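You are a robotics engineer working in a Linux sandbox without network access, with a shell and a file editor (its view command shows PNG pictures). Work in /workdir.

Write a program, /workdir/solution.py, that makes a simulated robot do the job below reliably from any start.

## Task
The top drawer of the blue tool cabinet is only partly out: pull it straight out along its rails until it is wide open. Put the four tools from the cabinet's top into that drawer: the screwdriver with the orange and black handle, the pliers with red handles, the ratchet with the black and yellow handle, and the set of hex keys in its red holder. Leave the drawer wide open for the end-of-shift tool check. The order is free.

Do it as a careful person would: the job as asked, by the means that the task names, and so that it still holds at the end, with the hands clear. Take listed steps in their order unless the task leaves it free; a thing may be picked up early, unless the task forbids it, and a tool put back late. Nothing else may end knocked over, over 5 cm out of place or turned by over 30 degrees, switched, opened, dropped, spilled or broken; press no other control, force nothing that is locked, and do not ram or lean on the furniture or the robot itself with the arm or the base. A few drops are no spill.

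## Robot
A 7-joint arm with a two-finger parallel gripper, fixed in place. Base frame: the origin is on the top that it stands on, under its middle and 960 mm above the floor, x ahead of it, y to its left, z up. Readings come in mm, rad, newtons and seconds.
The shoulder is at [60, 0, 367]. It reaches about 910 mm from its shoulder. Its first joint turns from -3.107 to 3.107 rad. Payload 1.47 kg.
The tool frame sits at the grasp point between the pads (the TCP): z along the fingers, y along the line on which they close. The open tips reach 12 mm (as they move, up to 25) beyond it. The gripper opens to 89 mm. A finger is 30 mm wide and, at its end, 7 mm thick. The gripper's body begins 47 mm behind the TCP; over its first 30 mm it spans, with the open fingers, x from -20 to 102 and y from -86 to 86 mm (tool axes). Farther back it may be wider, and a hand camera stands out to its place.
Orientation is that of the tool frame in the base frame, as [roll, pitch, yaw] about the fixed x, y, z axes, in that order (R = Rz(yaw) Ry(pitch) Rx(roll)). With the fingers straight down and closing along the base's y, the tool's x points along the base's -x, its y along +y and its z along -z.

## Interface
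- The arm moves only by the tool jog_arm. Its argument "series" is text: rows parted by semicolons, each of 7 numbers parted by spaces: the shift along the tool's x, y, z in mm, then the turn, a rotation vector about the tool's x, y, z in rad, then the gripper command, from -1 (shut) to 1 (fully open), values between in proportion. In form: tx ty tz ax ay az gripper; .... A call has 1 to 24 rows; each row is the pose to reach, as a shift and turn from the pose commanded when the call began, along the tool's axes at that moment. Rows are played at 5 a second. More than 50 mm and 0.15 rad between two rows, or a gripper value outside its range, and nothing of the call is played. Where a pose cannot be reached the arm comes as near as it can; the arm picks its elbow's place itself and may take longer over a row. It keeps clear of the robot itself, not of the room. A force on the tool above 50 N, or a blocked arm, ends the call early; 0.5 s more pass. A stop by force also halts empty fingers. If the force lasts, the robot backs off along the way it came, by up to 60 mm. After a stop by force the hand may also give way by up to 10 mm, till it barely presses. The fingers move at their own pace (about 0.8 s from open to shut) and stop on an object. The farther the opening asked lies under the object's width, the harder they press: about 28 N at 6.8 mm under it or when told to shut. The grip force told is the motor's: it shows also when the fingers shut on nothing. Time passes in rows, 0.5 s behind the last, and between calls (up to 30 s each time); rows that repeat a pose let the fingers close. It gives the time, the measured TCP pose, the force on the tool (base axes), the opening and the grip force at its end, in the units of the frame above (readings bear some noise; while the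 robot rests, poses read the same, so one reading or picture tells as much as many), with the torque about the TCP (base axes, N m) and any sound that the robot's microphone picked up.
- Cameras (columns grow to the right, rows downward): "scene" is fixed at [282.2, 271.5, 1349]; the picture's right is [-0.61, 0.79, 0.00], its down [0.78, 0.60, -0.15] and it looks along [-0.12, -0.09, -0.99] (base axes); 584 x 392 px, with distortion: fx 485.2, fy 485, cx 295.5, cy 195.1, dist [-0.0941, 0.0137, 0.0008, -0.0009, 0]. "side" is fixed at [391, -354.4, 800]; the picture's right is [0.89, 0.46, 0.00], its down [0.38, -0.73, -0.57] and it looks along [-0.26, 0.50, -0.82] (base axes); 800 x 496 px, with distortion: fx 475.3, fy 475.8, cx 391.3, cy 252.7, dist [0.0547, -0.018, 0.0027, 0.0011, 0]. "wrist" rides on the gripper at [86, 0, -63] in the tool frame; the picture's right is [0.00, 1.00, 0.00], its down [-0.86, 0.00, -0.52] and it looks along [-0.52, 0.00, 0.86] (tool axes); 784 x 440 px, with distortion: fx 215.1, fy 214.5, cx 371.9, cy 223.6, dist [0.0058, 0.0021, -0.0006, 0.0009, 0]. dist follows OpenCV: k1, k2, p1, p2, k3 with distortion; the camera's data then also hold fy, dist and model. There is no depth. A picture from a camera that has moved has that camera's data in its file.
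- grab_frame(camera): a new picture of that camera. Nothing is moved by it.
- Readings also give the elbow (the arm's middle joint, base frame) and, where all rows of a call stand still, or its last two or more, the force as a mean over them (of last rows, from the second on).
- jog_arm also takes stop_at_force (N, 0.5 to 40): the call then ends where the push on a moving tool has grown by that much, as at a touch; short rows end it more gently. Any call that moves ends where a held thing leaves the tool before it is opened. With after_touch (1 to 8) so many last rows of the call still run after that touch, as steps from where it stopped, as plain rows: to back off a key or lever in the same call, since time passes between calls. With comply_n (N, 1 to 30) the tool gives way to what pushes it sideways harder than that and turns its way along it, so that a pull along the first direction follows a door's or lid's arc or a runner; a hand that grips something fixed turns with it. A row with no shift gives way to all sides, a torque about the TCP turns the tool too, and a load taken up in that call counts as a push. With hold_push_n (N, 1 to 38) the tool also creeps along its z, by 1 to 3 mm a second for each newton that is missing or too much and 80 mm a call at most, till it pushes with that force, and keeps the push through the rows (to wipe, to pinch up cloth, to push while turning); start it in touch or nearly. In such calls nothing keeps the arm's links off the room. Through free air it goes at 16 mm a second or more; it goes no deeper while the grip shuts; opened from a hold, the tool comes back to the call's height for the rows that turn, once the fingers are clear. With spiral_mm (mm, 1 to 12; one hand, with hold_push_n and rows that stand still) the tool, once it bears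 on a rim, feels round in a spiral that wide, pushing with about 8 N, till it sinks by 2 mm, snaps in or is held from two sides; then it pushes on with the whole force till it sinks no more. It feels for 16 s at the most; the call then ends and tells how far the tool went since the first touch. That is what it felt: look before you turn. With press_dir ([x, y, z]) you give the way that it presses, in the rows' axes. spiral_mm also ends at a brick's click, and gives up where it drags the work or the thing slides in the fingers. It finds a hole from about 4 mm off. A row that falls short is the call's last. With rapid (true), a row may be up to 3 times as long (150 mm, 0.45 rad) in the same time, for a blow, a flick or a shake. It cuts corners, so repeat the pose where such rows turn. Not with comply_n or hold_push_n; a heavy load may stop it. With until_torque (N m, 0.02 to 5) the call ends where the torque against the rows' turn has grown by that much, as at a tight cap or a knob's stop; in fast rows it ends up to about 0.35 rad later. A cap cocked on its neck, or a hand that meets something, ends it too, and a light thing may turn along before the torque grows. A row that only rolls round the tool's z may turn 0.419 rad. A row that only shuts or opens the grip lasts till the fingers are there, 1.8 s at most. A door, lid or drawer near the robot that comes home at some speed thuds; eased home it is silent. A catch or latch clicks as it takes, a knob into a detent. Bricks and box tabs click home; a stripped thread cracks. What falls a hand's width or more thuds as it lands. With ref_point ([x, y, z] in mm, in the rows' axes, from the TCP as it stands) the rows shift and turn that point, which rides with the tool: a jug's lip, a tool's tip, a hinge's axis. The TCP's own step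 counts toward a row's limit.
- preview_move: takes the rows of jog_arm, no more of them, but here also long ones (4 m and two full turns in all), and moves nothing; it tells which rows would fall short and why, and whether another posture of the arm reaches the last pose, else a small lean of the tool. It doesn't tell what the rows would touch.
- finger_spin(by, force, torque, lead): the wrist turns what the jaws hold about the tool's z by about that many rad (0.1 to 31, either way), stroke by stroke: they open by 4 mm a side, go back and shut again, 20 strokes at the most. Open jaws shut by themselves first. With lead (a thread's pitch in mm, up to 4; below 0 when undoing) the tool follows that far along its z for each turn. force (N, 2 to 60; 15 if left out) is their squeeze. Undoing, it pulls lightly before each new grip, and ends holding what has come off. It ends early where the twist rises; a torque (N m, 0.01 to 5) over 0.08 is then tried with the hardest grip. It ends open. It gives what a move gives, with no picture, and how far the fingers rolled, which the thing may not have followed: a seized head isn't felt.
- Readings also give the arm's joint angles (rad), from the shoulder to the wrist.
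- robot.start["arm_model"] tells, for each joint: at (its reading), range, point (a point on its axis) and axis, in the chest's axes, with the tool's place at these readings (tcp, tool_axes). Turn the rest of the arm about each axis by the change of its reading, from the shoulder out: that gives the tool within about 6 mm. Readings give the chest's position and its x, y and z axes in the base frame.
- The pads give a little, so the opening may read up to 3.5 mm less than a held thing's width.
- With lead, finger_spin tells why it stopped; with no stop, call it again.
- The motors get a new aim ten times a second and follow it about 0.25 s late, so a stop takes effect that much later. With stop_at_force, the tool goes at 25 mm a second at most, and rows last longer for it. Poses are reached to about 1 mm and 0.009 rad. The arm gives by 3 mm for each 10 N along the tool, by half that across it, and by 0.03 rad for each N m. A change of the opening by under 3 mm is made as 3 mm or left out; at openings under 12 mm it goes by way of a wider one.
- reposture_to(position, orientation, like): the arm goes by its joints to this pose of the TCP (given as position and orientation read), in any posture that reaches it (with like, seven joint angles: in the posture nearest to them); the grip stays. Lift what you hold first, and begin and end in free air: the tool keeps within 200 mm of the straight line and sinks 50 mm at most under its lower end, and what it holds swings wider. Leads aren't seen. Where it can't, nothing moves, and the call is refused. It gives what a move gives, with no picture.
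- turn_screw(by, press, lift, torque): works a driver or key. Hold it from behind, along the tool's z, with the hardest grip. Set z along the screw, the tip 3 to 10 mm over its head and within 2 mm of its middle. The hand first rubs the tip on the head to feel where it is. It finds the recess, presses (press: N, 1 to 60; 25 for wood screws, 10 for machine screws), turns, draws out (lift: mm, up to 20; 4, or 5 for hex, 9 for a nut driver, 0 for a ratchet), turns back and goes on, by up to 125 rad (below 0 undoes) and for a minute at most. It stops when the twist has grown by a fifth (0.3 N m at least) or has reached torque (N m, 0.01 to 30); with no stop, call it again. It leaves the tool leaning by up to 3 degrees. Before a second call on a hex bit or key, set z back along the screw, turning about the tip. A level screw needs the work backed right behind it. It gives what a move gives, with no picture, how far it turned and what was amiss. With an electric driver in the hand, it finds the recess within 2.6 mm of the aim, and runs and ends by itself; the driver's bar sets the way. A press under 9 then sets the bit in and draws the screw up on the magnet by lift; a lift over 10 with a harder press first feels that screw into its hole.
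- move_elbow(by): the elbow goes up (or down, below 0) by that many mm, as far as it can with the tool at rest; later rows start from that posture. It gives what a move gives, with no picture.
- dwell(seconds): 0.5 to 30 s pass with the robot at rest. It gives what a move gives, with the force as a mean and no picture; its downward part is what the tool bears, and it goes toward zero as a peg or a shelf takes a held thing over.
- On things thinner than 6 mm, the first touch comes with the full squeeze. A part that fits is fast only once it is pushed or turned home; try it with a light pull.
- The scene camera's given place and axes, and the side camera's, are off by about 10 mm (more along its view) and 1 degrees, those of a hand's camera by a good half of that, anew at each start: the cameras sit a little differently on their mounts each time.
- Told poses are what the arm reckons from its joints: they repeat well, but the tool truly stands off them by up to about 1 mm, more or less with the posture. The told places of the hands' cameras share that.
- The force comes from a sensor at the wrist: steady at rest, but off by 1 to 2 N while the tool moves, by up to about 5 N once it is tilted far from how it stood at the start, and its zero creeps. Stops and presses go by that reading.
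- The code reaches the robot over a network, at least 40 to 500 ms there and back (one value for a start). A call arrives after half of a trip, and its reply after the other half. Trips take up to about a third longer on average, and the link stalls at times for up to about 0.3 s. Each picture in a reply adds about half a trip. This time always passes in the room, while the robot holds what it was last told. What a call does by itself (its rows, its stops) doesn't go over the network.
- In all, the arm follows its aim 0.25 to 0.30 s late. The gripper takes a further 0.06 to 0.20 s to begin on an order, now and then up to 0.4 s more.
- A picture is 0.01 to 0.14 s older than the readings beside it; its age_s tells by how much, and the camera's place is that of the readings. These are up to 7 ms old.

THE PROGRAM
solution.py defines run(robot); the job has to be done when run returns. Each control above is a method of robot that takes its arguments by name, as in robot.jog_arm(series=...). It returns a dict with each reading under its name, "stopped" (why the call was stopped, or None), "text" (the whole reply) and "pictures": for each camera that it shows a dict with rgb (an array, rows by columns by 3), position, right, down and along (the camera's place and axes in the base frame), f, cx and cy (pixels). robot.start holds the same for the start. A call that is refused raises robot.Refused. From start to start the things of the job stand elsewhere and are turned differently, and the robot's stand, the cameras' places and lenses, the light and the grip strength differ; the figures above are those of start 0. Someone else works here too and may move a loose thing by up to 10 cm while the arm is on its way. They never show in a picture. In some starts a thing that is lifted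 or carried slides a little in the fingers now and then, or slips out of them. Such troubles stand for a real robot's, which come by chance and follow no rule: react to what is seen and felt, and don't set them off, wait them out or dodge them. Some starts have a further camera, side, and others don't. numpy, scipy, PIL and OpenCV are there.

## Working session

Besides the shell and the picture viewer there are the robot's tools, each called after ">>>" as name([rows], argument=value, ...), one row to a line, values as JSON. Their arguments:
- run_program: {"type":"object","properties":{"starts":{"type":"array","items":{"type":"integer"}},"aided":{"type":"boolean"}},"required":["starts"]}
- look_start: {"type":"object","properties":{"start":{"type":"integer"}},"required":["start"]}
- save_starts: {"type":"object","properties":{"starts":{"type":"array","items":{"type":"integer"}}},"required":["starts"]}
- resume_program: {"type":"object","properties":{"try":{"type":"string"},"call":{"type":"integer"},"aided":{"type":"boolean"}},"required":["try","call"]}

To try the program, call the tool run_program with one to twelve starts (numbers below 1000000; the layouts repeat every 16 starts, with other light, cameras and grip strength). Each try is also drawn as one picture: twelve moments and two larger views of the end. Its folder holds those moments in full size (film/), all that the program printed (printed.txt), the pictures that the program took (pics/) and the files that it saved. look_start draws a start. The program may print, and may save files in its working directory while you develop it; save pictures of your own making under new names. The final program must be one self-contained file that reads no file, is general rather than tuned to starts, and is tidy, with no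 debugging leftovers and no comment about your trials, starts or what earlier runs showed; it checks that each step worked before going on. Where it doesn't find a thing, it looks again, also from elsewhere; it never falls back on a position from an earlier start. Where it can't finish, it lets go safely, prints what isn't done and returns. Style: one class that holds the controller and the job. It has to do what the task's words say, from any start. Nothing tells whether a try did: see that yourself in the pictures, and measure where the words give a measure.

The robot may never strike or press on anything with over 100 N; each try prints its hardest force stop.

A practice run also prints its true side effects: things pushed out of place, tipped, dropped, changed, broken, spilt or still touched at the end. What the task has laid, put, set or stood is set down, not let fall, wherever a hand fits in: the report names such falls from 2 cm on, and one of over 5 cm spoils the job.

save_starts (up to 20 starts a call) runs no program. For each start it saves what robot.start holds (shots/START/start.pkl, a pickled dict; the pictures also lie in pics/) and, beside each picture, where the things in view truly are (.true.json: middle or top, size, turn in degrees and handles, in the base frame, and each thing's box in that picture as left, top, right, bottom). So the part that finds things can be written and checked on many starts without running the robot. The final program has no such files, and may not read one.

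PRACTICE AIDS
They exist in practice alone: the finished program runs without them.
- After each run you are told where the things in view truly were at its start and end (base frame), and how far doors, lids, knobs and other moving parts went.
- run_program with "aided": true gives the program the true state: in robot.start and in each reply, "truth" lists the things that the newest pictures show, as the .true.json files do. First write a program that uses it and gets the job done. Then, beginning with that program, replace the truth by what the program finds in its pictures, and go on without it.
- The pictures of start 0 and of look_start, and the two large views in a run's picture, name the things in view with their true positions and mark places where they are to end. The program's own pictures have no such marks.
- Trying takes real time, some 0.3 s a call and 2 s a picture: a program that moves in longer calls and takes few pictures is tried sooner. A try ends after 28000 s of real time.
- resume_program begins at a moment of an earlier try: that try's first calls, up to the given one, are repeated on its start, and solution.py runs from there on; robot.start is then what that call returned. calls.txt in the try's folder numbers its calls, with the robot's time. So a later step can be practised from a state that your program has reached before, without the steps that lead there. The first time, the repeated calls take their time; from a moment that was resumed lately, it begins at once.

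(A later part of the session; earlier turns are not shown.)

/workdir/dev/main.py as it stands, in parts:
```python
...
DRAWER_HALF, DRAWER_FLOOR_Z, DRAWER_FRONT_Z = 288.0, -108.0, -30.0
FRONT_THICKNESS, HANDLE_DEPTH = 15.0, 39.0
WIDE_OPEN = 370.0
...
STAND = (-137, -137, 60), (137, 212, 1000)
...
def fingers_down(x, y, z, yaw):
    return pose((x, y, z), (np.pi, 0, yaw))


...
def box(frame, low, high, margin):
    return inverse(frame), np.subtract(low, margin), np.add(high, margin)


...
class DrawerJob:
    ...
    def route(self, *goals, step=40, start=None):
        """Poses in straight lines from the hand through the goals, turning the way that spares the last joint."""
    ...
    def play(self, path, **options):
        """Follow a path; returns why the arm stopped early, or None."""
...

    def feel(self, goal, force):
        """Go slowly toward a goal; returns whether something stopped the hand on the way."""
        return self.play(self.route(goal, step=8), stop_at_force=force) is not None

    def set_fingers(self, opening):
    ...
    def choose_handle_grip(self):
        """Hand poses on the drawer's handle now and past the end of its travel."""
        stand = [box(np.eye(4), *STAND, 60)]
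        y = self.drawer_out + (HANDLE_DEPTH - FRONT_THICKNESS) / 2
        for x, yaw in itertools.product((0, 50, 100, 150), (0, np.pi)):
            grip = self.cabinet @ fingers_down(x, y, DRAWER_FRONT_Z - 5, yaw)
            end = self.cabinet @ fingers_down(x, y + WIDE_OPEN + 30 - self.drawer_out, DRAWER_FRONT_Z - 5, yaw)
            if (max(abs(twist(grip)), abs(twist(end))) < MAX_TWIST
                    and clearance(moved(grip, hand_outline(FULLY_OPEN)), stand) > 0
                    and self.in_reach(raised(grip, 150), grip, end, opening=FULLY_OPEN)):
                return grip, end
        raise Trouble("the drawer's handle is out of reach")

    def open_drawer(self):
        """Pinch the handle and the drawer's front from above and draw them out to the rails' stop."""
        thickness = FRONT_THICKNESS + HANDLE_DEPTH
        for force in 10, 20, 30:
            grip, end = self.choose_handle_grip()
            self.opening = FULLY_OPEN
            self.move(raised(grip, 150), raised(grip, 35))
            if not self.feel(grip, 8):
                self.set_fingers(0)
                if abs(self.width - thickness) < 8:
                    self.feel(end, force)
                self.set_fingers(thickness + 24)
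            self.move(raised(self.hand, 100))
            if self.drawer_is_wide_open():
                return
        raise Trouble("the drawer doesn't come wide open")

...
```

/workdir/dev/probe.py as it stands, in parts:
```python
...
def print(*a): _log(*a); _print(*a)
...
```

>>> run_program(starts=[100,101,102,103,104,105,106,107,108,109,110,111])

```text
start 100: the program ran to its end; ended at 247 s after 112 calls; force stops 1, the hardest at 50 N; side effects: none; picture: runs/036_start100/film.png
truly, at the start (base frame, mm): top tool cabinet drawer middle [360.0, 77.0, -88.0], slid to 130.0 (shut 0.0, open 375.0); cross screwdriver middle [447.0, -202.0, 15.0], turned -136.0 degrees; pliers middle [268.0, 27.0, 8.0], turned -148.0 degrees; ratchet middle [356.0, -122.0, 16.0], turned -176.0 degrees; hex key set middle [150.0, -235.0, 14.0], turned 60.0 degrees
truly, at the end (base frame, mm): top tool cabinet drawer middle [533.0, 250.0, -88.0], slid to 375.0 (shut 0.0, open 375.0); cross screwdriver middle [605.0, 128.0, -93.0], turned 135.0 degrees; top tool cabinet drawer inside top [469.0, 187.0, -108.0], turned 135.0 degrees; pliers middle [660.0, 181.0, -100.0], turned 136.0 degrees; ratchet middle [498.0, 336.0, -92.0], turned 135.0 degrees; hex key set middle [452.0, 283.0, -94.0], turned 135.0 degrees
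truly, parts that move: top tool cabinet drawer slides from 0 (shut) to 375 (open) mm: 130 at the start, 130 to 375 on the way, 375 at the end; second tool cabinet drawer slides from 0 (shut) to 375 (open) mm: 0 at the start, 0 to 0 on the way, 0 at the end; third tool cabinet drawer slides from 0 (shut) to 375 (open) mm: 0 at the start, 0 to 0 on the way, 0 at the end; fourth tool cabinet drawer slides from 0 (shut) to 375 (open) mm: 0 at the start, 0 to 0 on the way, 0 at the end
All four tools lie in the wide open drawer.

start 101: the program ran to its end; ended at 223 s after 113 calls; force stops 0; side effects: none; picture: runs/036_start101/film.png
truly, at the start (base frame, mm): top tool cabinet drawer middle [200.0, 209.0, -88.0], slid to 130.0 (shut 0.0, open 375.0); cross screwdriver middle [453.0, 54.0, 15.0], turned -127.0 degrees; pliers middle [261.0, 80.0, 8.0], turned 40.0 degrees; ratchet middle [400.0, -70.0, 16.0], turned 0.0 degrees; hex key set middle [331.0, -144.0, 14.0], turned 170.0 degrees
truly, at the end (base frame, mm): top tool cabinet drawer middle [200.0, 454.0, -88.0], slid to 375.0 (shut 0.0, open 375.0); cross screwdriver middle [337.0, 418.0, -93.0], turned -180.0 degrees; top tool cabinet drawer inside top [200.0, 364.0, -108.0], turned -180.0 degrees; pliers middle [341.0, 481.0, -100.0], turned 0.0 degrees; ratchet middle [118.0, 491.0, -92.0], turned -1.0 degrees; hex key set middle [120.0, 421.0, -94.0], turned 180.0 degrees
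truly, parts that move: top tool cabinet drawer slides from 0 (shut) to 375 (open) mm: 130 at the start, 130 to 375 on the way, 375 at the end
All four tools lie in the wide open drawer.

start 102: the program ran to its end; ended at 242 s after 126 calls; force stops 0; side effects: none; picture: runs/036_start102/film.png
truly, at the start (base frame, mm): top tool cabinet drawer middle [200.0, 159.0, -88.0], slid to 130.0 (shut 0.0, open 375.0); cross screwdriver middle [457.0, -4.0, 15.0], turned 136.0 degrees; pliers middle [207.0, -85.0, 8.0], turned 113.0 degrees; ratchet middle [395.0, -137.0, 16.0], turned -168.0 degrees; hex key set middle [423.0, -262.0, 14.0], turned 171.0 degrees
truly, at the end (base frame, mm): top tool cabinet drawer middle [200.0, 404.0, -88.0], slid to 375.0 (shut 0.0, open 375.0); cross screwdriver middle [114.0, 440.0, -93.0], turned 180.0 degrees; top tool cabinet drawer inside top [200.0, 314.0, -108.0], turned 180.0 degrees; pliers middle [118.0, 377.0, -100.0], turned 178.0 degrees; ratchet middle [335.0, 439.0, -92.0], turned 180.0 degrees; hex key set middle [339.0, 369.0, -94.0], turned -180.0 degrees
truly, parts that move: top tool cabinet drawer slides from 0 (shut) to 375 (open) mm: 130 at the start, 130 to 375 on the way, 375 at the end; second tool cabinet drawer slides from 0 (shut) to 375 (open) mm: 0 at the start, 0 to 0 on the way, 0 at the end; third tool cabinet drawer slides from 0 (shut) to 375 (open) mm: 0 at the start, 0 to 0 on the way, 0 at the end; fourth tool cabinet drawer slides from 0 (shut) to 375 (open) mm: 0 at the start, 0 to 0 on the way, 0 at the end
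Looking again: the screwdriver no longer lay where last seen.
All four tools lie in the wide open drawer.

start 103: the program ran to its end; ended at 320 s after 143 calls; force stops 1, the hardest at 50 N; side effects: none; picture: runs/036_start103/film.png
truly, at the start (base frame, mm): top tool cabinet drawer middle [360.0, 77.0, -88.0], slid to 130.0 (shut 0.0, open 375.0); cross screwdriver middle [472.0, -191.0, 15.0], turned 41.0 degrees; top tool cabinet drawer inside top [296.0, 14.0, -108.0], turned 135.0 degrees; pliers middle [207.0, -36.0, 8.0], turned 127.0 degrees; ratchet middle [362.0, -196.0, 16.0], turned 49.0 degrees; hex key set middle [133.0, -229.0, 14.0], turned -128.0 degrees
truly, at the end (base frame, mm): top tool cabinet drawer middle [533.0, 250.0, -88.0], slid to 375.0 (shut 0.0, open 375.0); cross screwdriver middle [660.0, 176.0, -93.0], turned -44.0 degrees; top tool cabinet drawer inside top [469.0, 187.0, -108.0], turned 135.0 degrees; pliers middle [507.0, 338.0, -100.0], turned 135.0 degrees; ratchet middle [606.0, 127.0, -92.0], turned -45.0 degrees; hex key set middle [452.0, 283.0, -94.0], turned -46.0 degrees
truly, parts that move: top tool cabinet drawer slides from 0 (shut) to 375 (open) mm: 130 at the start, 130 to 375 on the way, 375 at the end; third tool cabinet drawer slides from 0 (shut) to 375 (open) mm: 0 at the start, 0 to 0 on the way, 0 at the end; fourth tool cabinet drawer slides from 0 (shut) to 375 (open) mm: 0 at the start, 0 to 0 on the way, 0 at the end
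Looking again: the hex keys no longer lay where last seen.
All four tools lie in the wide open drawer.

start 104: the program ran to its end; ended at 218 s after 113 calls; force stops 0; side effects: none; picture: runs/036_start104/film.png
truly, at the start (base frame, mm): top tool cabinet drawer middle [200.0, 209.0, -88.0], slid to 130.0 (shut 0.0, open 375.0); cross screwdriver middle [450.0, 100.0, 15.0], turned 90.0 degrees; pliers middle [331.0, 16.0, 8.0], turned -179.0 degrees; ratchet middle [510.0, -69.0, 16.0], turned 91.0 degrees; hex key set middle [199.0, -74.0, 14.0], turned 50.0 degrees
truly, at the end (base frame, mm): top tool cabinet drawer middle [200.0, 454.0, -88.0], slid to 375.0 (shut 0.0, open 375.0); cross screwdriver middle [340.0, 490.0, -93.0], turned 0.0 degrees; top tool cabinet drawer inside top [200.0, 364.0, -108.0], turned 180.0 degrees; pliers middle [340.0, 426.0, -100.0], turned -180.0 degrees; ratchet middle [117.0, 491.0, -92.0], turned 179.0 degrees; hex key set middle [121.0, 420.0, -94.0], turned -1.0 degrees
truly, parts that move: top tool cabinet drawer slides from 0 (shut) to 375 (open) mm: 130 at the start, 130 to 375 on the way, 375 at the end; second tool cabinet drawer slides from 0 (shut) to 375 (open) mm: 0 at the start, 0 to 0 on the way, 0 at the end; third tool cabinet drawer slides from 0 (shut) to 375 (open) mm: 0 at the start, 0 to 0 on the way, 0 at the end; fourth tool cabinet drawer slides from 0 (shut) to 375 (open) mm: 0 at the start, 0 to 0 on the way, 0 at the end
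All four tools lie in the wide open drawer.

start 105: the program ran to its end; ended at 474 s after 206 calls; force stops 0; side effects: none; picture: runs/036_start105/film.png
truly, at the start (base frame, mm): top tool cabinet drawer middle [218.0, -64.0, -88.0], slid to 130.0 (shut 0.0, open 375.0); cross screwdriver middle [275.0, -350.0, 15.0], turned 98.0 degrees; pliers middle [25.0, -267.0, 8.0], turned -152.0 degrees; ratchet middle [141.0, -394.0, 16.0], turned 140.0 degrees; hex key set middle [123.0, -541.0, 14.0], turned -66.0 degrees
truly, at the end (base frame, mm): top tool cabinet drawer middle [392.0, 109.0, -88.0], slid to 375.0 (shut 0.0, open 375.0); cross screwdriver middle [512.0, 37.0, -93.0], turned 135.0 degrees; top tool cabinet drawer inside top [328.0, 45.0, -108.0], turned 135.0 degrees; pliers middle [304.0, 138.0, -100.0], turned -45.0 degrees; ratchet middle [359.0, 194.0, -92.0], turned 134.0 degrees; hex key set middle [465.0, -12.0, -94.0], turned -45.0 degrees
truly, parts that move: top tool cabinet drawer slides from 0 (shut) to 375 (open) mm: 130 at the start, 130 to 375 on the way, 375 at the end; second tool cabinet drawer slides from 0 (shut) to 375 (open) mm: 0 at the start, 0 to 0 on the way, 0 at the end; third tool cabinet drawer slides from 0 (shut) to 375 (open) mm: 0 at the start, 0 to 0 on the way, 0 at the end; fourth tool cabinet drawer slides from 0 (shut) to 375 (open) mm: 0 at the start, 0 to 0 on the way, 0 at the end
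Looking again: a move ended early (stopped in row 12: the held thing left the tool; the commanded pose is now the measured one).
Looking again: a move ended early (stopped in row 4: the held thing left the tool; the commanded pose is now the measured one).
Looking again: a move ended early (stopped in row 4: the held thing left the tool; the commanded pose is now the measured one).
Looking again: a move ended early (stopped in row 5: the held thing left the tool; the commanded pose is now the measured one).
All four tools lie in the wide open drawer.

start 106: the program ran to its end; ended at 304 s after 148 calls; force stops 0; side effects: none; picture: runs/036_start106/film.png
truly, at the start (base frame, mm): top tool cabinet drawer middle [200.0, 209.0, -88.0], slid to 130.0 (shut 0.0, open 375.0); cross screwdriver middle [464.0, -15.0, 15.0], turned 69.0 degrees; pliers middle [213.0, 114.0, 8.0], turned -34.0 degrees; ratchet middle [290.0, -73.0, 16.0], turned 8.0 degrees; hex key set middle [269.0, -164.0, 14.0], turned 140.0 degrees
truly, at the end (base frame, mm): top tool cabinet drawer middle [200.0, 454.0, -88.0], slid to 375.0 (shut 0.0, open 375.0); cross screwdriver middle [334.0, 488.0, -93.0], turned -1.0 degrees; top tool cabinet drawer inside top [200.0, 364.0, -108.0], turned 180.0 degrees; pliers middle [108.0, 481.0, -100.0], turned 0.0 degrees; ratchet middle [330.0, 420.0, -92.0], turned 0.0 degrees; hex key set middle [115.0, 418.0, -94.0], turned -180.0 degrees
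truly, parts that move: top tool cabinet drawer slides from 0 (shut) to 375 (open) mm: 130 at the start, 130 to 375 on the way, 375 at the end
Looking again: a move ended early (stopped in row 7: the held thing left the tool; the commanded pose is now the measured one).
All four tools lie in the wide open drawer.

start 107: the program ran to its end; ended at 280 s after 162 calls; force stops 0; side effects: none; picture: runs/036_start107/film.png
truly, at the start (base frame, mm): top tool cabinet drawer middle [324.0, 42.0, -88.0], slid to 130.0 (shut 0.0, open 375.0); cross screwdriver middle [424.0, -212.0, 15.0], turned 45.0 degrees; pliers middle [230.0, 29.0, 8.0], turned 134.0 degrees; ratchet middle [200.0, -206.0, 16.0], turned -29.0 degrees; hex key set middle [172.0, -370.0, 14.0], turned 87.0 degrees
truly, at the end (base frame, mm): top tool cabinet drawer middle [498.0, 215.0, -88.0], slid to 375.0 (shut 0.0, open 375.0); cross screwdriver middle [619.0, 144.0, -93.0], turned -46.0 degrees; top tool cabinet drawer inside top [434.0, 151.0, -108.0], turned 135.0 degrees; pliers middle [470.0, 304.0, -100.0], turned 135.0 degrees; ratchet middle [414.0, 252.0, -92.0], turned -45.0 degrees; hex key set middle [572.0, 92.0, -94.0], turned 135.0 degrees
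truly, parts that move: top tool cabinet drawer slides from 0 (shut) to 375 (open) mm: 130 at the start, 130 to 375 on the way, 375 at the end
All four tools lie in the wide open drawer.

start 108: the program ran to its end; ended at 244 s after 124 calls; force stops 0; side effects: none; picture: runs/036_start108/film.png
truly, at the start (base frame, mm): top tool cabinet drawer middle [200.0, 209.0, -88.0], slid to 130.0 (shut 0.0, open 375.0); cross screwdriver middle [450.0, 100.0, 15.0], turned 90.0 degrees; pliers middle [296.0, 52.0, 8.0], turned -174.0 degrees; ratchet middle [307.0, -58.0, 16.0], turned -19.0 degrees; hex key set middle [462.0, -146.0, 14.0], turned 86.0 degrees
truly, at the end (base frame, mm): top tool cabinet drawer middle [200.0, 454.0, -88.0], slid to 375.0 (shut 0.0, open 375.0); cross screwdriver middle [116.0, 419.0, -93.0], turned -179.0 degrees; top tool cabinet drawer inside top [200.0, 364.0, -108.0], turned 180.0 degrees; pliers middle [339.0, 498.0, -100.0], turned -180.0 degrees; ratchet middle [335.0, 420.0, -92.0], turned 0.0 degrees; hex key set middle [119.0, 491.0, -94.0], turned 180.0 degrees
truly, parts that move: top tool cabinet drawer slides from 0 (shut) to 375 (open) mm: 130 at the start, 130 to 375 on the way, 375 at the end
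Looking again: the screwdriver no longer lay where last seen.
All four tools lie in the wide open drawer.

start 109: the program ran to its end; ended at 331 s after 137 calls; force stops 0; side effects: none; picture: runs/036_start109/film.png
truly, at the start (base frame, mm): top tool cabinet drawer middle [200.0, 209.0, -88.0], slid to 130.0 (shut 0.0, open 375.0); cross screwdriver middle [471.0, 100.0, 15.0], turned 96.0 degrees; top tool cabinet drawer inside top [200.0, 119.0, -108.0], turned 180.0 degrees; pliers middle [355.0, 81.0, 8.0], turned -64.0 degrees; ratchet middle [234.0, -140.0, 16.0], turned 80.0 degrees; hex key set middle [458.0, -148.0, 14.0], turned 159.0 degrees
truly, at the end (base frame, mm): top tool cabinet drawer middle [200.0, 454.0, -88.0], slid to 375.0 (shut 0.0, open 375.0); cross screwdriver middle [335.0, 492.0, -93.0], turned 1.0 degrees; top tool cabinet drawer inside top [200.0, 364.0, -108.0], turned 180.0 degrees; pliers middle [113.0, 412.0, -100.0], turned 0.0 degrees; ratchet middle [333.0, 420.0, -92.0], turned 180.0 degrees; hex key set middle [118.0, 491.0, -94.0], turned 180.0 degrees
truly, parts that move: top tool cabinet drawer slides from 0 (shut) to 375 (open) mm: 130 at the start, 130 to 375 on the way, 375 at the end; second tool cabinet drawer slides from 0 (shut) to 375 (open) mm: 0 at the start, 0 to 0 on the way, 0 at the end; third tool cabinet drawer slides from 0 (shut) to 375 (open) mm: 0 at the start, 0 to 0 on the way, 0 at the end; fourth tool cabinet drawer slides from 0 (shut) to 375 (open) mm: 0 at the start, 0 to 0 on the way, 0 at the end
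Looking again: the pliers no longer lay where last seen.
All four tools lie in the wide open drawer.

start 110: the program ran to its end; ended at 282 s after 127 calls; force stops 0; side effects: none; picture: runs/036_start110/film.png
truly, at the start (base frame, mm): top tool cabinet drawer middle [218.0, -64.0, -88.0], slid to 130.0 (shut 0.0, open 375.0); cross screwdriver middle [318.0, -318.0, 15.0], turned 45.0 degrees; pliers middle [244.0, -177.0, 8.0], turned 161.0 degrees; ratchet middle [41.0, -252.0, 16.0], turned -146.0 degrees; hex key set middle [45.0, -405.0, 14.0], turned 137.0 degrees
truly, at the end (base frame, mm): top tool cabinet drawer middle [392.0, 109.0, -88.0], slid to 375.0 (shut 0.0, open 375.0); cross screwdriver middle [461.0, -8.0, -93.0], turned 134.0 degrees; top tool cabinet drawer inside top [328.0, 45.0, -108.0], turned 135.0 degrees; pliers middle [517.0, 44.0, -100.0], turned 136.0 degrees; ratchet middle [353.0, 197.0, -92.0], turned -45.0 degrees; hex key set middle [308.0, 142.0, -90.0], turned 135.0 degrees
truly, parts that move: top tool cabinet drawer slides from 0 (shut) to 375 (open) mm: 130 at the start, 130 to 375 on the way, 375 at the end
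Looking again: a move ended early (stopped in row 7: the held thing left the tool; the commanded pose is now the measured one).
All four tools lie in the wide open drawer.

start 111: the program ran to its end; ended at 279 s after 135 calls; force stops 0; side effects: none; picture: runs/036_start111/film.png
truly, at the start (base frame, mm): top tool cabinet drawer middle [309.0, -200.0, -88.0], slid to 130.0 (shut 0.0, open 375.0); cross screwdriver middle [213.0, -327.0, 15.0], turned 141.0 degrees; pliers middle [196.0, -119.0, 8.0], turned 31.0 degrees; ratchet middle [4.0, -291.0, 16.0], turned -75.0 degrees; hex key set middle [-7.0, -453.0, 14.0], turned 26.0 degrees
truly, at the end (base frame, mm): top tool cabinet drawer middle [554.0, -200.0, -88.0], slid to 375.0 (shut 0.0, open 375.0); cross screwdriver middle [587.0, -334.0, -93.0], turned 91.0 degrees; top tool cabinet drawer inside top [464.0, -200.0, -108.0], turned 90.0 degrees; pliers middle [527.0, -119.0, -100.0], turned 90.0 degrees; ratchet middle [519.0, -333.0, -92.0], turned -90.0 degrees; hex key set middle [589.0, -119.0, -94.0], turned 90.0 degrees
truly, parts that move: top tool cabinet drawer slides from 0 (shut) to 375 (open) mm: 130 at the start, 130 to 375 on the way, 375 at the end; second tool cabinet drawer slides from 0 (shut) to 375 (open) mm: 0 at the start, 0 to 0 on the way, 0 at the end
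All four tools lie in the wide open drawer.
```

```bash
cd /workdir; ls runs/036_start100; head -40 runs/036_start100/calls.txt; head -40 runs/036_start103/calls.txt; cat dev/main.py dev/probe.py > solution.py
```

```text
calls.txt
film
film.png
pics
printed.txt
solution.py
1 0.2 s grab_frame
2 8.7 s jog_arm
3 10.9 s reposture_to
4 11.1 s grab_frame
5 14.3 s jog_arm
6 14.5 s grab_frame
7 17.8 s jog_arm
8 18.0 s grab_frame
9 18.9 s preview_move
10 22.6 s jog_arm
11 24.9 s jog_arm
12 26.3 s jog_arm
13 33.2 s jog_arm
14 37.9 s jog_arm
15 39.3 s jog_arm
16 40.8 s jog_arm
17 41.9 s jog_arm
18 43.9 s jog_arm
19 44.1 s grab_frame
20 48.0 s jog_arm
21 48.1 s grab_frame
22 55.8 s preview_move
23 59.6 s jog_arm
24 59.8 s grab_frame
25 60.8 s preview_move
26 62.2 s jog_arm
27 63.6 s jog_arm
28 66.5 s jog_arm
29 66.7 s grab_frame
30 68.9 s jog_arm
31 69.2 s preview_move
32 70.8 s jog_arm
33 73.9 s jog_arm
34 78.6 s jog_arm
35 81.6 s jog_arm
36 83.0 s jog_arm
37 84.1 s jog_arm
38 85.5 s jog_arm
39 85.7 s grab_frame
40 91.6 s jog_arm
1 0.3 s grab_frame
2 5.7 s jog_arm
3 6.0 s grab_frame
4 9.6 s jog_arm
5 10.0 s grab_frame
6 13.5 s jog_arm
7 14.0 s grab_frame
8 15.1 s preview_move
9 19.2 s jog_arm
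10 21.5 s jog_arm
11 23.1 s jog_arm
12 30.2 s jog_arm
13 35.1 s jog_arm
14 36.6 s jog_arm
15 38.3 s jog_arm
16 39.8 s jog_arm
17 41.9 s jog_arm
18 42.3 s grab_frame
19 45.6 s jog_arm
20 46.0 s grab_frame
21 54.7 s preview_move
22 58.1 s jog_arm
23 58.5 s grab_frame
24 59.8 s preview_move
25 61.3 s jog_arm
26 62.6 s jog_arm
27 65.4 s jog_arm
28 65.8 s grab_frame
29 67.7 s jog_arm
30 68.2 s preview_move
31 69.9 s jog_arm
32 73.2 s jog_arm
33 78.0 s jog_arm
34 81.2 s jog_arm
35 82.5 s jog_arm
36 84.0 s jog_arm
37 85.7 s jog_arm
38 86.0 s grab_frame
39 88.6 s jog_arm
40 92.1 s jog_arm
```

>>> run_program(starts=[100,103], aided=true)

```text
start 100: the program ran to its end; ended at 256 s after 123 calls; force stops 0; side effects: none; picture: runs/037_start100/film.png
truly, at the start (base frame, mm): top tool cabinet drawer middle [360.0, 77.0, -88.0], slid to 130.0 (shut 0.0, open 375.0); cross screwdriver middle [447.0, -202.0, 15.0], turned -136.0 degrees; pliers middle [268.0, 27.0, 8.0], turned -148.0 degrees; ratchet middle [356.0, -122.0, 16.0], turned -176.0 degrees; hex key set middle [150.0, -235.0, 14.0], turned 60.0 degrees
truly, at the end (base frame, mm): top tool cabinet drawer middle [533.0, 250.0, -88.0], slid to 375.0 (shut 0.0, open 375.0); cross screwdriver middle [451.0, 284.0, -93.0], turned 135.0 degrees; top tool cabinet drawer inside top [469.0, 187.0, -108.0], turned 135.0 degrees; pliers middle [661.0, 181.0, -100.0], turned 136.0 degrees; ratchet middle [604.0, 128.0, -92.0], turned 134.0 degrees; hex key set middle [500.0, 334.0, -94.0], turned 135.0 degrees
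truly, parts that move: top tool cabinet drawer slides from 0 (shut) to 375 (open) mm: 130 at the start, 130 to 375 on the way, 375 at the end; second tool cabinet drawer slides from 0 (shut) to 375 (open) mm: 0 at the start, 0 to 0 on the way, 0 at the end; third tool cabinet drawer slides from 0 (shut) to 375 (open) mm: 0 at the start, 0 to 0 on the way, 0 at the end; fourth tool cabinet drawer slides from 0 (shut) to 375 (open) mm: 0 at the start, 0 to 0 on the way, 0 at the end
CAB [362.9  76.8] -45.29 mount [ 4.  -2.6 10. ] [0.47 0.24 0.05]
Looking again: the fingers met something on their way down to the screwdriver.
All four tools lie in the wide open drawer.
cpu 58.7

start 103: the program ran to its end; ended at 325 s after 142 calls; force stops 0; side effects: none; picture: runs/037_start103/film.png
truly, at the start (base frame, mm): top tool cabinet drawer middle [360.0, 77.0, -88.0], slid to 130.0 (shut 0.0, open 375.0); cross screwdriver middle [472.0, -191.0, 15.0], turned 41.0 degrees; top tool cabinet drawer inside top [296.0, 14.0, -108.0], turned 135.0 degrees; pliers middle [207.0, -36.0, 8.0], turned 127.0 degrees; ratchet middle [362.0, -196.0, 16.0], turned 49.0 degrees; hex key set middle [133.0, -229.0, 14.0], turned -128.0 degrees
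truly, at the end (base frame, mm): top tool cabinet drawer middle [533.0, 250.0, -88.0], slid to 375.0 (shut 0.0, open 375.0); cross screwdriver middle [659.0, 176.0, -93.0], turned -44.0 degrees; top tool cabinet drawer inside top [469.0, 187.0, -108.0], turned 135.0 degrees; pliers middle [508.0, 337.0, -100.0], turned 136.0 degrees; ratchet middle [451.0, 284.0, -92.0], turned 135.0 degrees; hex key set middle [608.0, 124.0, -94.0], turned -46.0 degrees
truly, parts that move: top tool cabinet drawer slides from 0 (shut) to 375 (open) mm: 130 at the start, 130 to 375 on the way, 375 at the end; third tool cabinet drawer slides from 0 (shut) to 375 (open) mm: 0 at the start, 0 to 0 on the way, 0 at the end; fourth tool cabinet drawer slides from 0 (shut) to 375 (open) mm: 0 at the start, 0 to 0 on the way, 0 at the end
CAB [363.7  77.5] -45.52 mount [ -3.2  -0.2 -10.1] [-0.53  0.19  0.14]
Looking again: the ratchet no longer lay where last seen.
slide pliers True
All four tools lie in the wide open drawer.
cpu 73.5
```

```bash
cd /workdir; head -24 runs/037_start100/log.txt | cut -c1-220; echo; head -22 runs/037_start103/log.txt | cut -c1-220; grep -h "stopped in row" runs/03[2357]*/log.txt | grep " t[23][0-9] \| t4[0-5] " | grep "w 5[345]" | cut -c1-170
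```

```text
  2 jog_ t8 [ 382 -240  220] q [-0.2 -0.1 -0.4  2.4 -0.   0.8 -1.3] F [0.2 0.2 0.1] w 88.8 
  3 repo t9 [ 382 -240  220] q [-0.4 -0.1 -0.2  2.4 -0.   0.8 -1.3] F [0.1 0.1 0.1] w 88.8 
  5 jog_ t13 [ 382 -240  220] q [-0.5 -0.1 -0.2  2.4 -0.   0.8  0.2] F [-0.1  0.   0.1] w 88.8 
  7 jog_ t16 [ 382 -239  220] q [-0.5 -0.1 -0.1  2.5 -0.   0.8  1.6] F [0.1 0.2 0.1] w 88.8 
  drawer False None 130.0
  drawer True 128.5 130.0
CAB [362.9  76.8] -45.29 mount [ 4.  -2.6 10. ] [0.47 0.24 0.05]
  10 jog_ t21 [462 177   0] q [ 0.2  0.7  0.2  2.3 -0.4  0.2  1.5] F [-0.1  0.7  0.1] w 88.8 
  11 jog_ t23 [462 175 -35] q [ 0.2  0.8  0.1  2.2 -0.4  0.2  1.5] F [ 0.4  0.3 -0.1] w 88.8 
  12 jog_ t25 [462 174 -36] q [ 0.2  0.8  0.1  2.2 -0.4  0.2  1.5] F [-2.3 -0.7  1.3] w 54.0 mean force: [-1.59, -0.77, 1.07]
  13 jog_ t32 [572 285 -36] q [ 0.3  1.   0.2  1.6 -0.4  0.5  1.5] F [-3.3 -0.3 -0.2] w 54.0 
  14 jog_ t37 [634 346 -36] q [ 0.4  1.3  0.2  1.  -0.3  0.8  1.5] F [-0.8  0.1  0. ] w 54.0 stopped in row 13: TOUCH
  15 jog_ t38 [634 346 -36] q [ 0.4  1.3  0.2  1.  -0.3  0.8  1.5] F [0.  0.3 0.1] w 77.6 mean force: [-0.36, 0.13, -0.36]
  16 jog_ t40 [633 346  65] q [ 0.4  1.1  0.2  1.2 -0.3  0.9  1.5] F [0.5 0.6 0.5] w 77.6 
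  17 jog_ t41 [632 345 120] q [ 0.4  1.   0.2  1.2 -0.2  1.   1.4] F [0.2 0.3 0. ] w 77.6 
  18 jog_ t43 [582 126 129] q [-0.   0.5  0.3  2.  -0.2  0.7  1.2] F [-0.1  0.4  0. ] w 88.8 
  drawer True 373.0 374.9
  20 jog_ t47 [ 362 -227  220] q [-0.6 -0.1 -0.1  2.5 -0.   0.8  0.2] F [ 0.1  0.4 -0.1] w 88.8 
  21 see hex keys/0 0.77 [ 149. -234.    0.] 60 err 0.3 1.5 -0.3 truez 14.0 tilt 0
  21 see hex keys/1 0.51 [ 175. -245.    0.] 61 err 3.9 -27.0 0.7 truez 14.0 tilt 0
  21 see screwdriver/2 0.79 [ 448. -204.    0.] -135 err 0.6 2.7 0.7 truez 15.0 tilt 0
  21 see ratchet/3 0.74 [ 357. -124.    0.] -176 err -1.1 2.0 -0.3 truez 16.0 tilt 0
  21 see pliers/4 0.84 [274.  19.   0.] -149 err -1.1 1.6 -1.3 truez 8.0 tilt 1
  21 see pliers/5 0.57 [275.  23.   0.] -146 err -4.1 -1.2 1.7 truez 8.0 tilt 1

  2 jog_ t6 [ 362 -254  220] q [-0.7 -0.1  0.   2.5  0.   0.8  1.6] F [-0.4  0.2  0.3] w 88.8 
  4 jog_ t10 [ 362 -253  220] q [-0.6 -0.1 -0.1  2.5 -0.   0.8  0.1] F [ 0.3 -0.2  0.1] w 88.8 
  6 jog_ t14 [ 362 -253  220] q [-0.6 -0.1 -0.1  2.5 -0.   0.8 -1.4] F [0.  0.  0.1] w 88.8 
  drawer True 127.5 130.0
CAB [363.7  77.5] -45.52 mount [ -3.2  -0.2 -10.1] [-0.53  0.19  0.14]
  9 jog_ t19 [463 175   0] q [ 0.2  0.7  0.2  2.3 -0.4  0.2  1.5] F [ 0.1  0.3 -0.2] w 88.8 
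  10 jog_ t22 [464 175 -35] q [ 0.2  0.8  0.1  2.2 -0.4  0.2  1.5] F [0.1 0.2 0.2] w 88.8 
  11 jog_ t24 [463 175 -35] q [ 0.2  0.8  0.1  2.2 -0.4  0.2  1.5] F [-1.4 -1.   0.6] w 54.1 mean force: [-1.38, -0.88, 1.25]
  12 jog_ t31 [574 284 -35] q [ 0.3  1.   0.2  1.6 -0.4  0.5  1.5] F [-2.2  1.   0. ] w 54.1 
  13 jog_ t36 [634 345 -36] q [ 0.4  1.3  0.2  1.  -0.3  0.8  1.5] F [0.7 1.3 0.1] w 54.1 stopped in row 12: TOUCH
  14 jog_ t37 [634 345 -35] q [ 0.4  1.3  0.2  1.1 -0.3  0.8  1.5] F [0.  0.2 0.2] w 78.1 mean force: [-0.01, 0.16, -0.24]
  15 jog_ t39 [634 344  65] q [ 0.4  1.1  0.2  1.2 -0.3  0.9  1.5] F [0.4 0.2 0.4] w 78.1 
  16 jog_ t40 [635 345 120] q [ 0.4  1.   0.2  1.2 -0.2  1.   1.4] F [0.4 0.  0.4] w 78.1 
  17 jog_ t43 [583 125 131] q [-0.   0.5  0.3  2.  -0.2  0.7  1.2] F [ 0.   0.2 -0.2] w 88.8 
  drawer True 371.5 374.9
  19 jog_ t47 [ 362 -227  218] q [-0.6 -0.1 -0.1  2.5 -0.   0.7  0.2] F [0.1 0.3 0.3] w 88.8 
  20 see hex keys/0 0.60 [ 130. -227.    0.] -129 err 0.7 -3.3 -0.5 truez 14.0 tilt 0
  20 see hex keys/1 0.57 [ 155. -243.    0.] 49 err -2.6 25.5 177.5 truez 14.0 tilt 0
  20 see screwdriver/2 0.80 [ 471. -195.    0.] 39 err -3.0 -2.4 -1.5 truez 15.0 tilt 0
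  20 see ratchet/3 0.75 [ 363. -197.    0.] 49 err -0.2 -1.0 0.5 truez 16.0 tilt 0
  20 see pliers/4 0.84 [204. -40.   0.] 126 err -1.6 -2.7 -0.5 truez 8.0 tilt 1
  20 see pliers/5 0.49 [203. -44.   0.] 120 err -4.1 -0.5 -6.5 truez 8.0 tilt 1
  14 jog_ t34 [558 280 -35] q [ 0.2  1.1  0.4  1.6 -0.6  0.6  1.7] F [ 0.6 -1.   0.2] w 53.8 stopped in row 13: TOUCH
  14 jog_ t39 [597 311 -35] q [ 0.3  1.2  0.3  1.4 -0.5  0.7  1.6] F [-1.8 -0.4  0. ] w 54.0 stopped in row 12: TOUCH
  14 jog_ t35 [629 350 -35] q [ 0.3  1.3  0.4  1.  -0.5  0.9  1.6] F [ 0.  -1.4 -0.1] w 54.0 stopped in row 13: TOUCH
  14 jog_ t35 [632 347 -35] q [ 0.4  1.3  0.2  1.  -0.2  0.8  1.4] F [-1.2  0.8  0.1] w 54.0 stopped in row 13: TOUCH
  14 jog_ t32 [249 592 -35] q [ 1.   1.2  0.4  1.4 -0.6  0.7  1.6] F [ 1.1 -0.5 -0.3] w 54.0 stopped in row 13: TOUCH
  13 jog_ t32 [248 542 -34] q [ 0.9  1.1  0.4  1.6 -0.7  0.6  1.6] F [ 1.1 -0.9  0. ] w 54.0 stopped in row 12: TOUCH
  15 jog_ t37 [630 349 -35] q [ 0.3  1.3  0.4  1.  -0.5  0.8  1.6] F [ 1.5 -1.6 -0.3] w 53.9 stopped in row 13: TOUCH
  13 jog_ t31 [490 206 -35] q [-0.1  1.   0.5  2.  -1.   0.5  1.9] F [-1.  -0.7  0.1] w 54.0 stopped in row 13: TOUCH
  14 jog_ t33 [252 592 -34] q [ 0.9  1.2  0.4  1.4 -0.6  0.7  1.6] F [-0.6 -3.6  0. ] w 53.9 stopped in row 12: TOUCH
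  14 jog_ t41 [251 592 -35] q [ 1.   1.2  0.4  1.4 -0.6  0.7  1.6] F [-0.4 -3.5  0. ] w 54.0 stopped in row 13: TOUCH
  13 jog_ t33 [249 592 -35] q [ 1.1  1.1  0.3  1.4 -0.4  0.7  1.5] F [2.5 1.3 0. ] w 54.0 stopped in row 13: TOUCH
  14 jog_ t39 [492 206 -35] q [ 0.4  0.8  0.   2.1 -0.2  0.2  1.4] F [-0.4 -2.8  1.3] w 54.0 stopped in row 13: TOUCH
  16 jog_ t39 [ 692 -199  -35] q [-0.2  1.3 -0.1  1.1  0.1  0.8  1.2] F [ 0.3 -2.1  0.3] w 54.0 stopped in row 13: TOUCH
  14 jog_ t34 [253 592 -35] q [ 1.1  1.1  0.2  1.4 -0.3  0.7  1.4] F [-0.4 -1.3  0. ] w 53.9 stopped in row 13: TOUCH
  14 jog_ t35 [252 592 -35] q [ 1.   1.2  0.4  1.4 -0.5  0.7  1.5] F [-1.5 -1.5 -2.1] w 53.9 stopped in row 12: TOUCH
  14 jog_ t36 [247 592 -35] q [ 1.   1.2  0.3  1.4 -0.5  0.7  1.5] F [ 1.7 -2.8  0.6] w 54.0 stopped in row 13: TOUCH
  16 jog_ t40 [ 692 -200  -36] q [-0.2  1.3 -0.2  1.1  0.2  0.8  1.2] F [ 2.9 -2.7  0.1] w 54.0 stopped in row 13: TOUCH
  13 jog_ t32 [632 346 -35] q [ 0.4  1.3  0.2  1.1 -0.2  0.8  1.4] F [ 0.2 -0.5 -0.1] w 54.0 stopped in row 13: TOUCH
  14 jog_ t34 [252 592 -35] q [ 1.   1.2  0.4  1.4 -0.5  0.7  1.6] F [-1.9 -3.1  0. ] w 54.0 stopped in row 13: TOUCH
  15 jog_ t39 [250 592 -36] q [ 1.1  1.1  0.2  1.4 -0.4  0.6  1.5] F [ 0.4 -1.1  0.1] w 54.0 stopped in row 13: TOUCH
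  14 jog_ t37 [634 346 -36] q [ 0.4  1.3  0.2  1.  -0.3  0.8  1.5] F [-0.8  0.1  0. ] w 54.0 stopped in row 13: TOUCH
  13 jog_ t36 [634 345 -36] q [ 0.4  1.3  0.2  1.  -0.3  0.8  1.5] F [0.7 1.3 0.1] w 54.1 stopped in row 12: TOUCH
```

```bash
cd /workdir; cat > solution.py <<'EOF'
def run(robot):
    print(robot.start["text"])
EOF
```

```text
(no output)
```

>>> resume_program(try="036_start100", call=14)

```text
start 100: the program ran to its end; ended at 38 s after 0 calls; force stops 1, the hardest at 50 N; side effects: tool chest drawer6 is still touched; picture: runs/038_start100/film.png
truly, at the start (base frame, mm): top tool cabinet drawer middle [360.0, 77.0, -88.0], slid to 130.0 (shut 0.0, open 375.0); cross screwdriver middle [447.0, -202.0, 15.0], turned -136.0 degrees; pliers middle [268.0, 27.0, 8.0], turned -148.0 degrees; ratchet middle [356.0, -122.0, 16.0], turned -176.0 degrees; hex key set middle [150.0, -235.0, 14.0], turned 60.0 degrees
truly, at the end (base frame, mm): top tool cabinet drawer middle [533.0, 250.0, -88.0], slid to 374.9 (shut 0.0, open 375.0); cross screwdriver middle [447.0, -202.0, 15.0], turned -136.0 degrees; top tool cabinet drawer inside top [469.0, 187.0, -108.0], turned 135.0 degrees; pliers middle [268.0, 27.0, 8.0], turned -148.0 degrees; ratchet middle [356.0, -122.0, 16.0], turned -176.0 degrees; hex key set middle [150.0, -235.0, 14.0], turned 60.0 degrees
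truly, parts that move: top tool cabinet drawer slides from 0 (shut) to 375 (open) mm: 130 at the start, 130 to 374.9 on the way, 374.9 at the end; second tool cabinet drawer slides from 0 (shut) to 375 (open) mm: 0 at the start, 0 to 0 on the way, 0 at the end; third tool cabinet drawer slides from 0 (shut) to 375 (open) mm: 0 at the start, 0 to 0 on the way, 0 at the end; fourth tool cabinet drawer slides from 0 (shut) to 375 (open) mm: 0 at the start, 0 to 0 on the way, 0 at the end
time_s: 37.9
position: [634.0, 345.2, -35.3]
orientation: [3.127, 0.002, -0.787]
contact_force: [-1.1, 1.8, 0.0]
torque: [0.25, -0.36, 0.25]
gripper_width: 54.0
finger_force: 28.0
joint angles: [0.377, 1.33, 0.288, 1.021, -0.379, 0.852, 1.494]
elbow: [330.0, 123.0, 388.2]
joints allow a turn about the tool's z of: [1.92, -4.712]
chest position: [0.0, -0.1, 367.0]
chest axes: [[1.0, 0.0, -0.0001], [0.0, 1.0, 0.0], [0.0001, 0.0, 1.0]]
stops so far: 1, the hardest at 50 N
stopped in row 13: the force on the tool changed by as much as was asked; the commanded pose now lies on the row's line, as far along as the tool got
```

>>> resume_program(try="036_start103", call=13)

```text
start 103: the program ran to its end; ended at 35 s after 0 calls; force stops 1, the hardest at 50 N; side effects: tool chest drawer6 is still touched; picture: runs/039_start103/film.png
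truly, at the start (base frame, mm): top tool cabinet drawer middle [360.0, 77.0, -88.0], slid to 130.0 (shut 0.0, open 375.0); cross screwdriver middle [472.0, -191.0, 15.0], turned 41.0 degrees; top tool cabinet drawer inside top [296.0, 14.0, -108.0], turned 135.0 degrees; pliers middle [207.0, -36.0, 8.0], turned 127.0 degrees; ratchet middle [362.0, -196.0, 16.0], turned 49.0 degrees; hex key set middle [133.0, -229.0, 14.0], turned -128.0 degrees
truly, at the end (base frame, mm): top tool cabinet drawer middle [533.0, 250.0, -88.0], slid to 374.7 (shut 0.0, open 375.0); cross screwdriver middle [472.0, -191.0, 15.0], turned 41.0 degrees; top tool cabinet drawer inside top [469.0, 187.0, -108.0], turned 135.0 degrees; pliers middle [207.0, -36.0, 8.0], turned 127.0 degrees; ratchet middle [362.0, -196.0, 16.0], turned 49.0 degrees; hex key set middle [133.0, -229.0, 14.0], turned -128.0 degrees
truly, parts that move: top tool cabinet drawer slides from 0 (shut) to 375 (open) mm: 130 at the start, 130 to 374.7 on the way, 374.7 at the end; third tool cabinet drawer slides from 0 (shut) to 375 (open) mm: 0 at the start, 0 to 0 on the way, 0 at the end; fourth tool cabinet drawer slides from 0 (shut) to 375 (open) mm: 0 at the start, 0 to 0 on the way, 0 at the end
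time_s: 35.1
position: [633.4, 344.9, -34.6]
orientation: [3.136, 0.001, -0.785]
contact_force: [-1.7, -0.6, 0.1]
torque: [0.42, -0.64, -0.01]
gripper_width: 54.1
finger_force: 27.3
joint angles: [0.426, 1.302, 0.194, 1.054, -0.258, 0.813, 1.443]
elbow: [326.0, 130.8, 394.9]
joints allow a turn about the tool's z of: [1.92, -4.712]
chest position: [0.1, -0.1, 367.0]
chest axes: [[1.0, 0.0, 0.0], [0.0, 1.0, 0.0], [0.0, 0.0, 1.0]]
stops so far: 1, the hardest at 50 N
stopped in row 12: the force on the tool changed by as much as was asked; the commanded pose now lies on the row's line, as far along as the tool got
```

```bash
cd /workdir; cp dev/main.py dev/main_v5.py; python3 - <<'EOF'
p='/workdir/dev/main.py'
s=open(p).read()
def rep(a,b):
    global s
    assert s.count(a)==1,(s.count(a),a)
    s=s.replace(a,b)
rep('''    def feel(self, goal, force):
        """Go slowly toward a goal; returns whether something stopped the hand on the way."""
        return self.play(self.route(goal, step=8), stop_at_force=force) is not None
''','''    def feel(self, goal, force, step=8):
        """Go slowly toward a goal; returns whether something stopped the hand on the way."""
        return self.play(self.route(goal, step=step), stop_at_force=force) is not None
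''')
rep('''        """Hand poses on the drawer's handle now and past the end of its travel."""
        stand = [box(np.eye(4), *STAND, 60)]
        y = self.drawer_out + (HANDLE_DEPTH - FRONT_THICKNESS) / 2
        for x, yaw in itertools.product((0, 50, 100, 150), (0, np.pi)):
            grip = self.cabinet @ fingers_down(x, y, DRAWER_FRONT_Z - 5, yaw)
            end = self.cabinet @ fingers_down(x, y + WIDE_OPEN + 30 - self.drawer_out, DRAWER_FRONT_Z - 5, yaw)
''','''        """Hand poses on the drawer's handle: now, shortly before the end of its travel, and past that end."""
        stand = [box(np.eye(4), *STAND, 60)]
        outs = np.maximum(self.drawer_out, (0, WIDE_OPEN - 12, WIDE_OPEN + 30))
        for x, yaw in itertools.product((0, 50, 100, 150), (0, np.pi)):
            grip, near, end = (self.cabinet @ fingers_down(x, y, DRAWER_FRONT_Z - 5, yaw)
                               for y in outs + (HANDLE_DEPTH - FRONT_THICKNESS) / 2)
''')
rep('''                return grip, end
''','''                return grip, near, end
''')
rep('''        """Pinch the handle and the drawer's front from above and draw them out to the rails' stop."""''',
    '''        """Pinch the handle and the drawer's front from above, draw them out and ease them up to the rails' stop."""''')
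rep('''            grip, end = self.choose_handle_grip()''','''            grip, near, end = self.choose_handle_grip()''')
rep('''                if abs(self.width - thickness) < 8:
                    self.feel(end, force)
''','''                if abs(self.width - thickness) < 8 and not self.feel(near, force):
                    self.feel(end, force, step=1.5)
''')
open(p,'w').write(s)
EOF
awk 'length>120{print FILENAME": "FNR": "length}' dev/main.py; cat dev/main.py dev/probe.py > solution.py; cat runs/036_start110/printed.txt
```

```text
Looking again: a move ended early (stopped in row 7: the held thing left the tool; the commanded pose is now the measured one).
All four tools lie in the wide open drawer.
```

View /workdir/runs/036_start110/film.png

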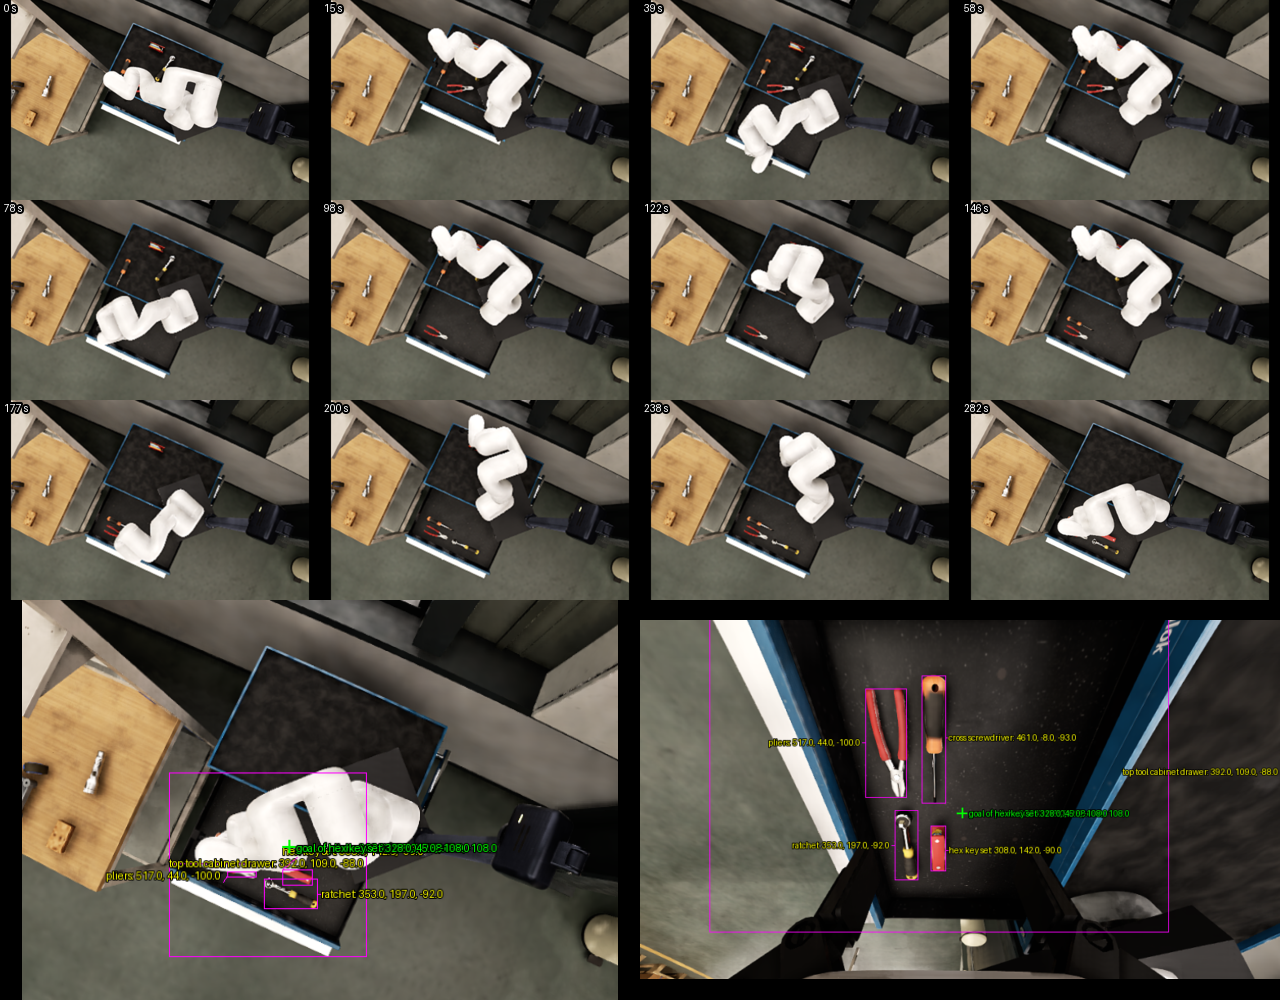

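```bash
cd /workdir; cp dev/main.py solution.py
```

```text
(no output)
```

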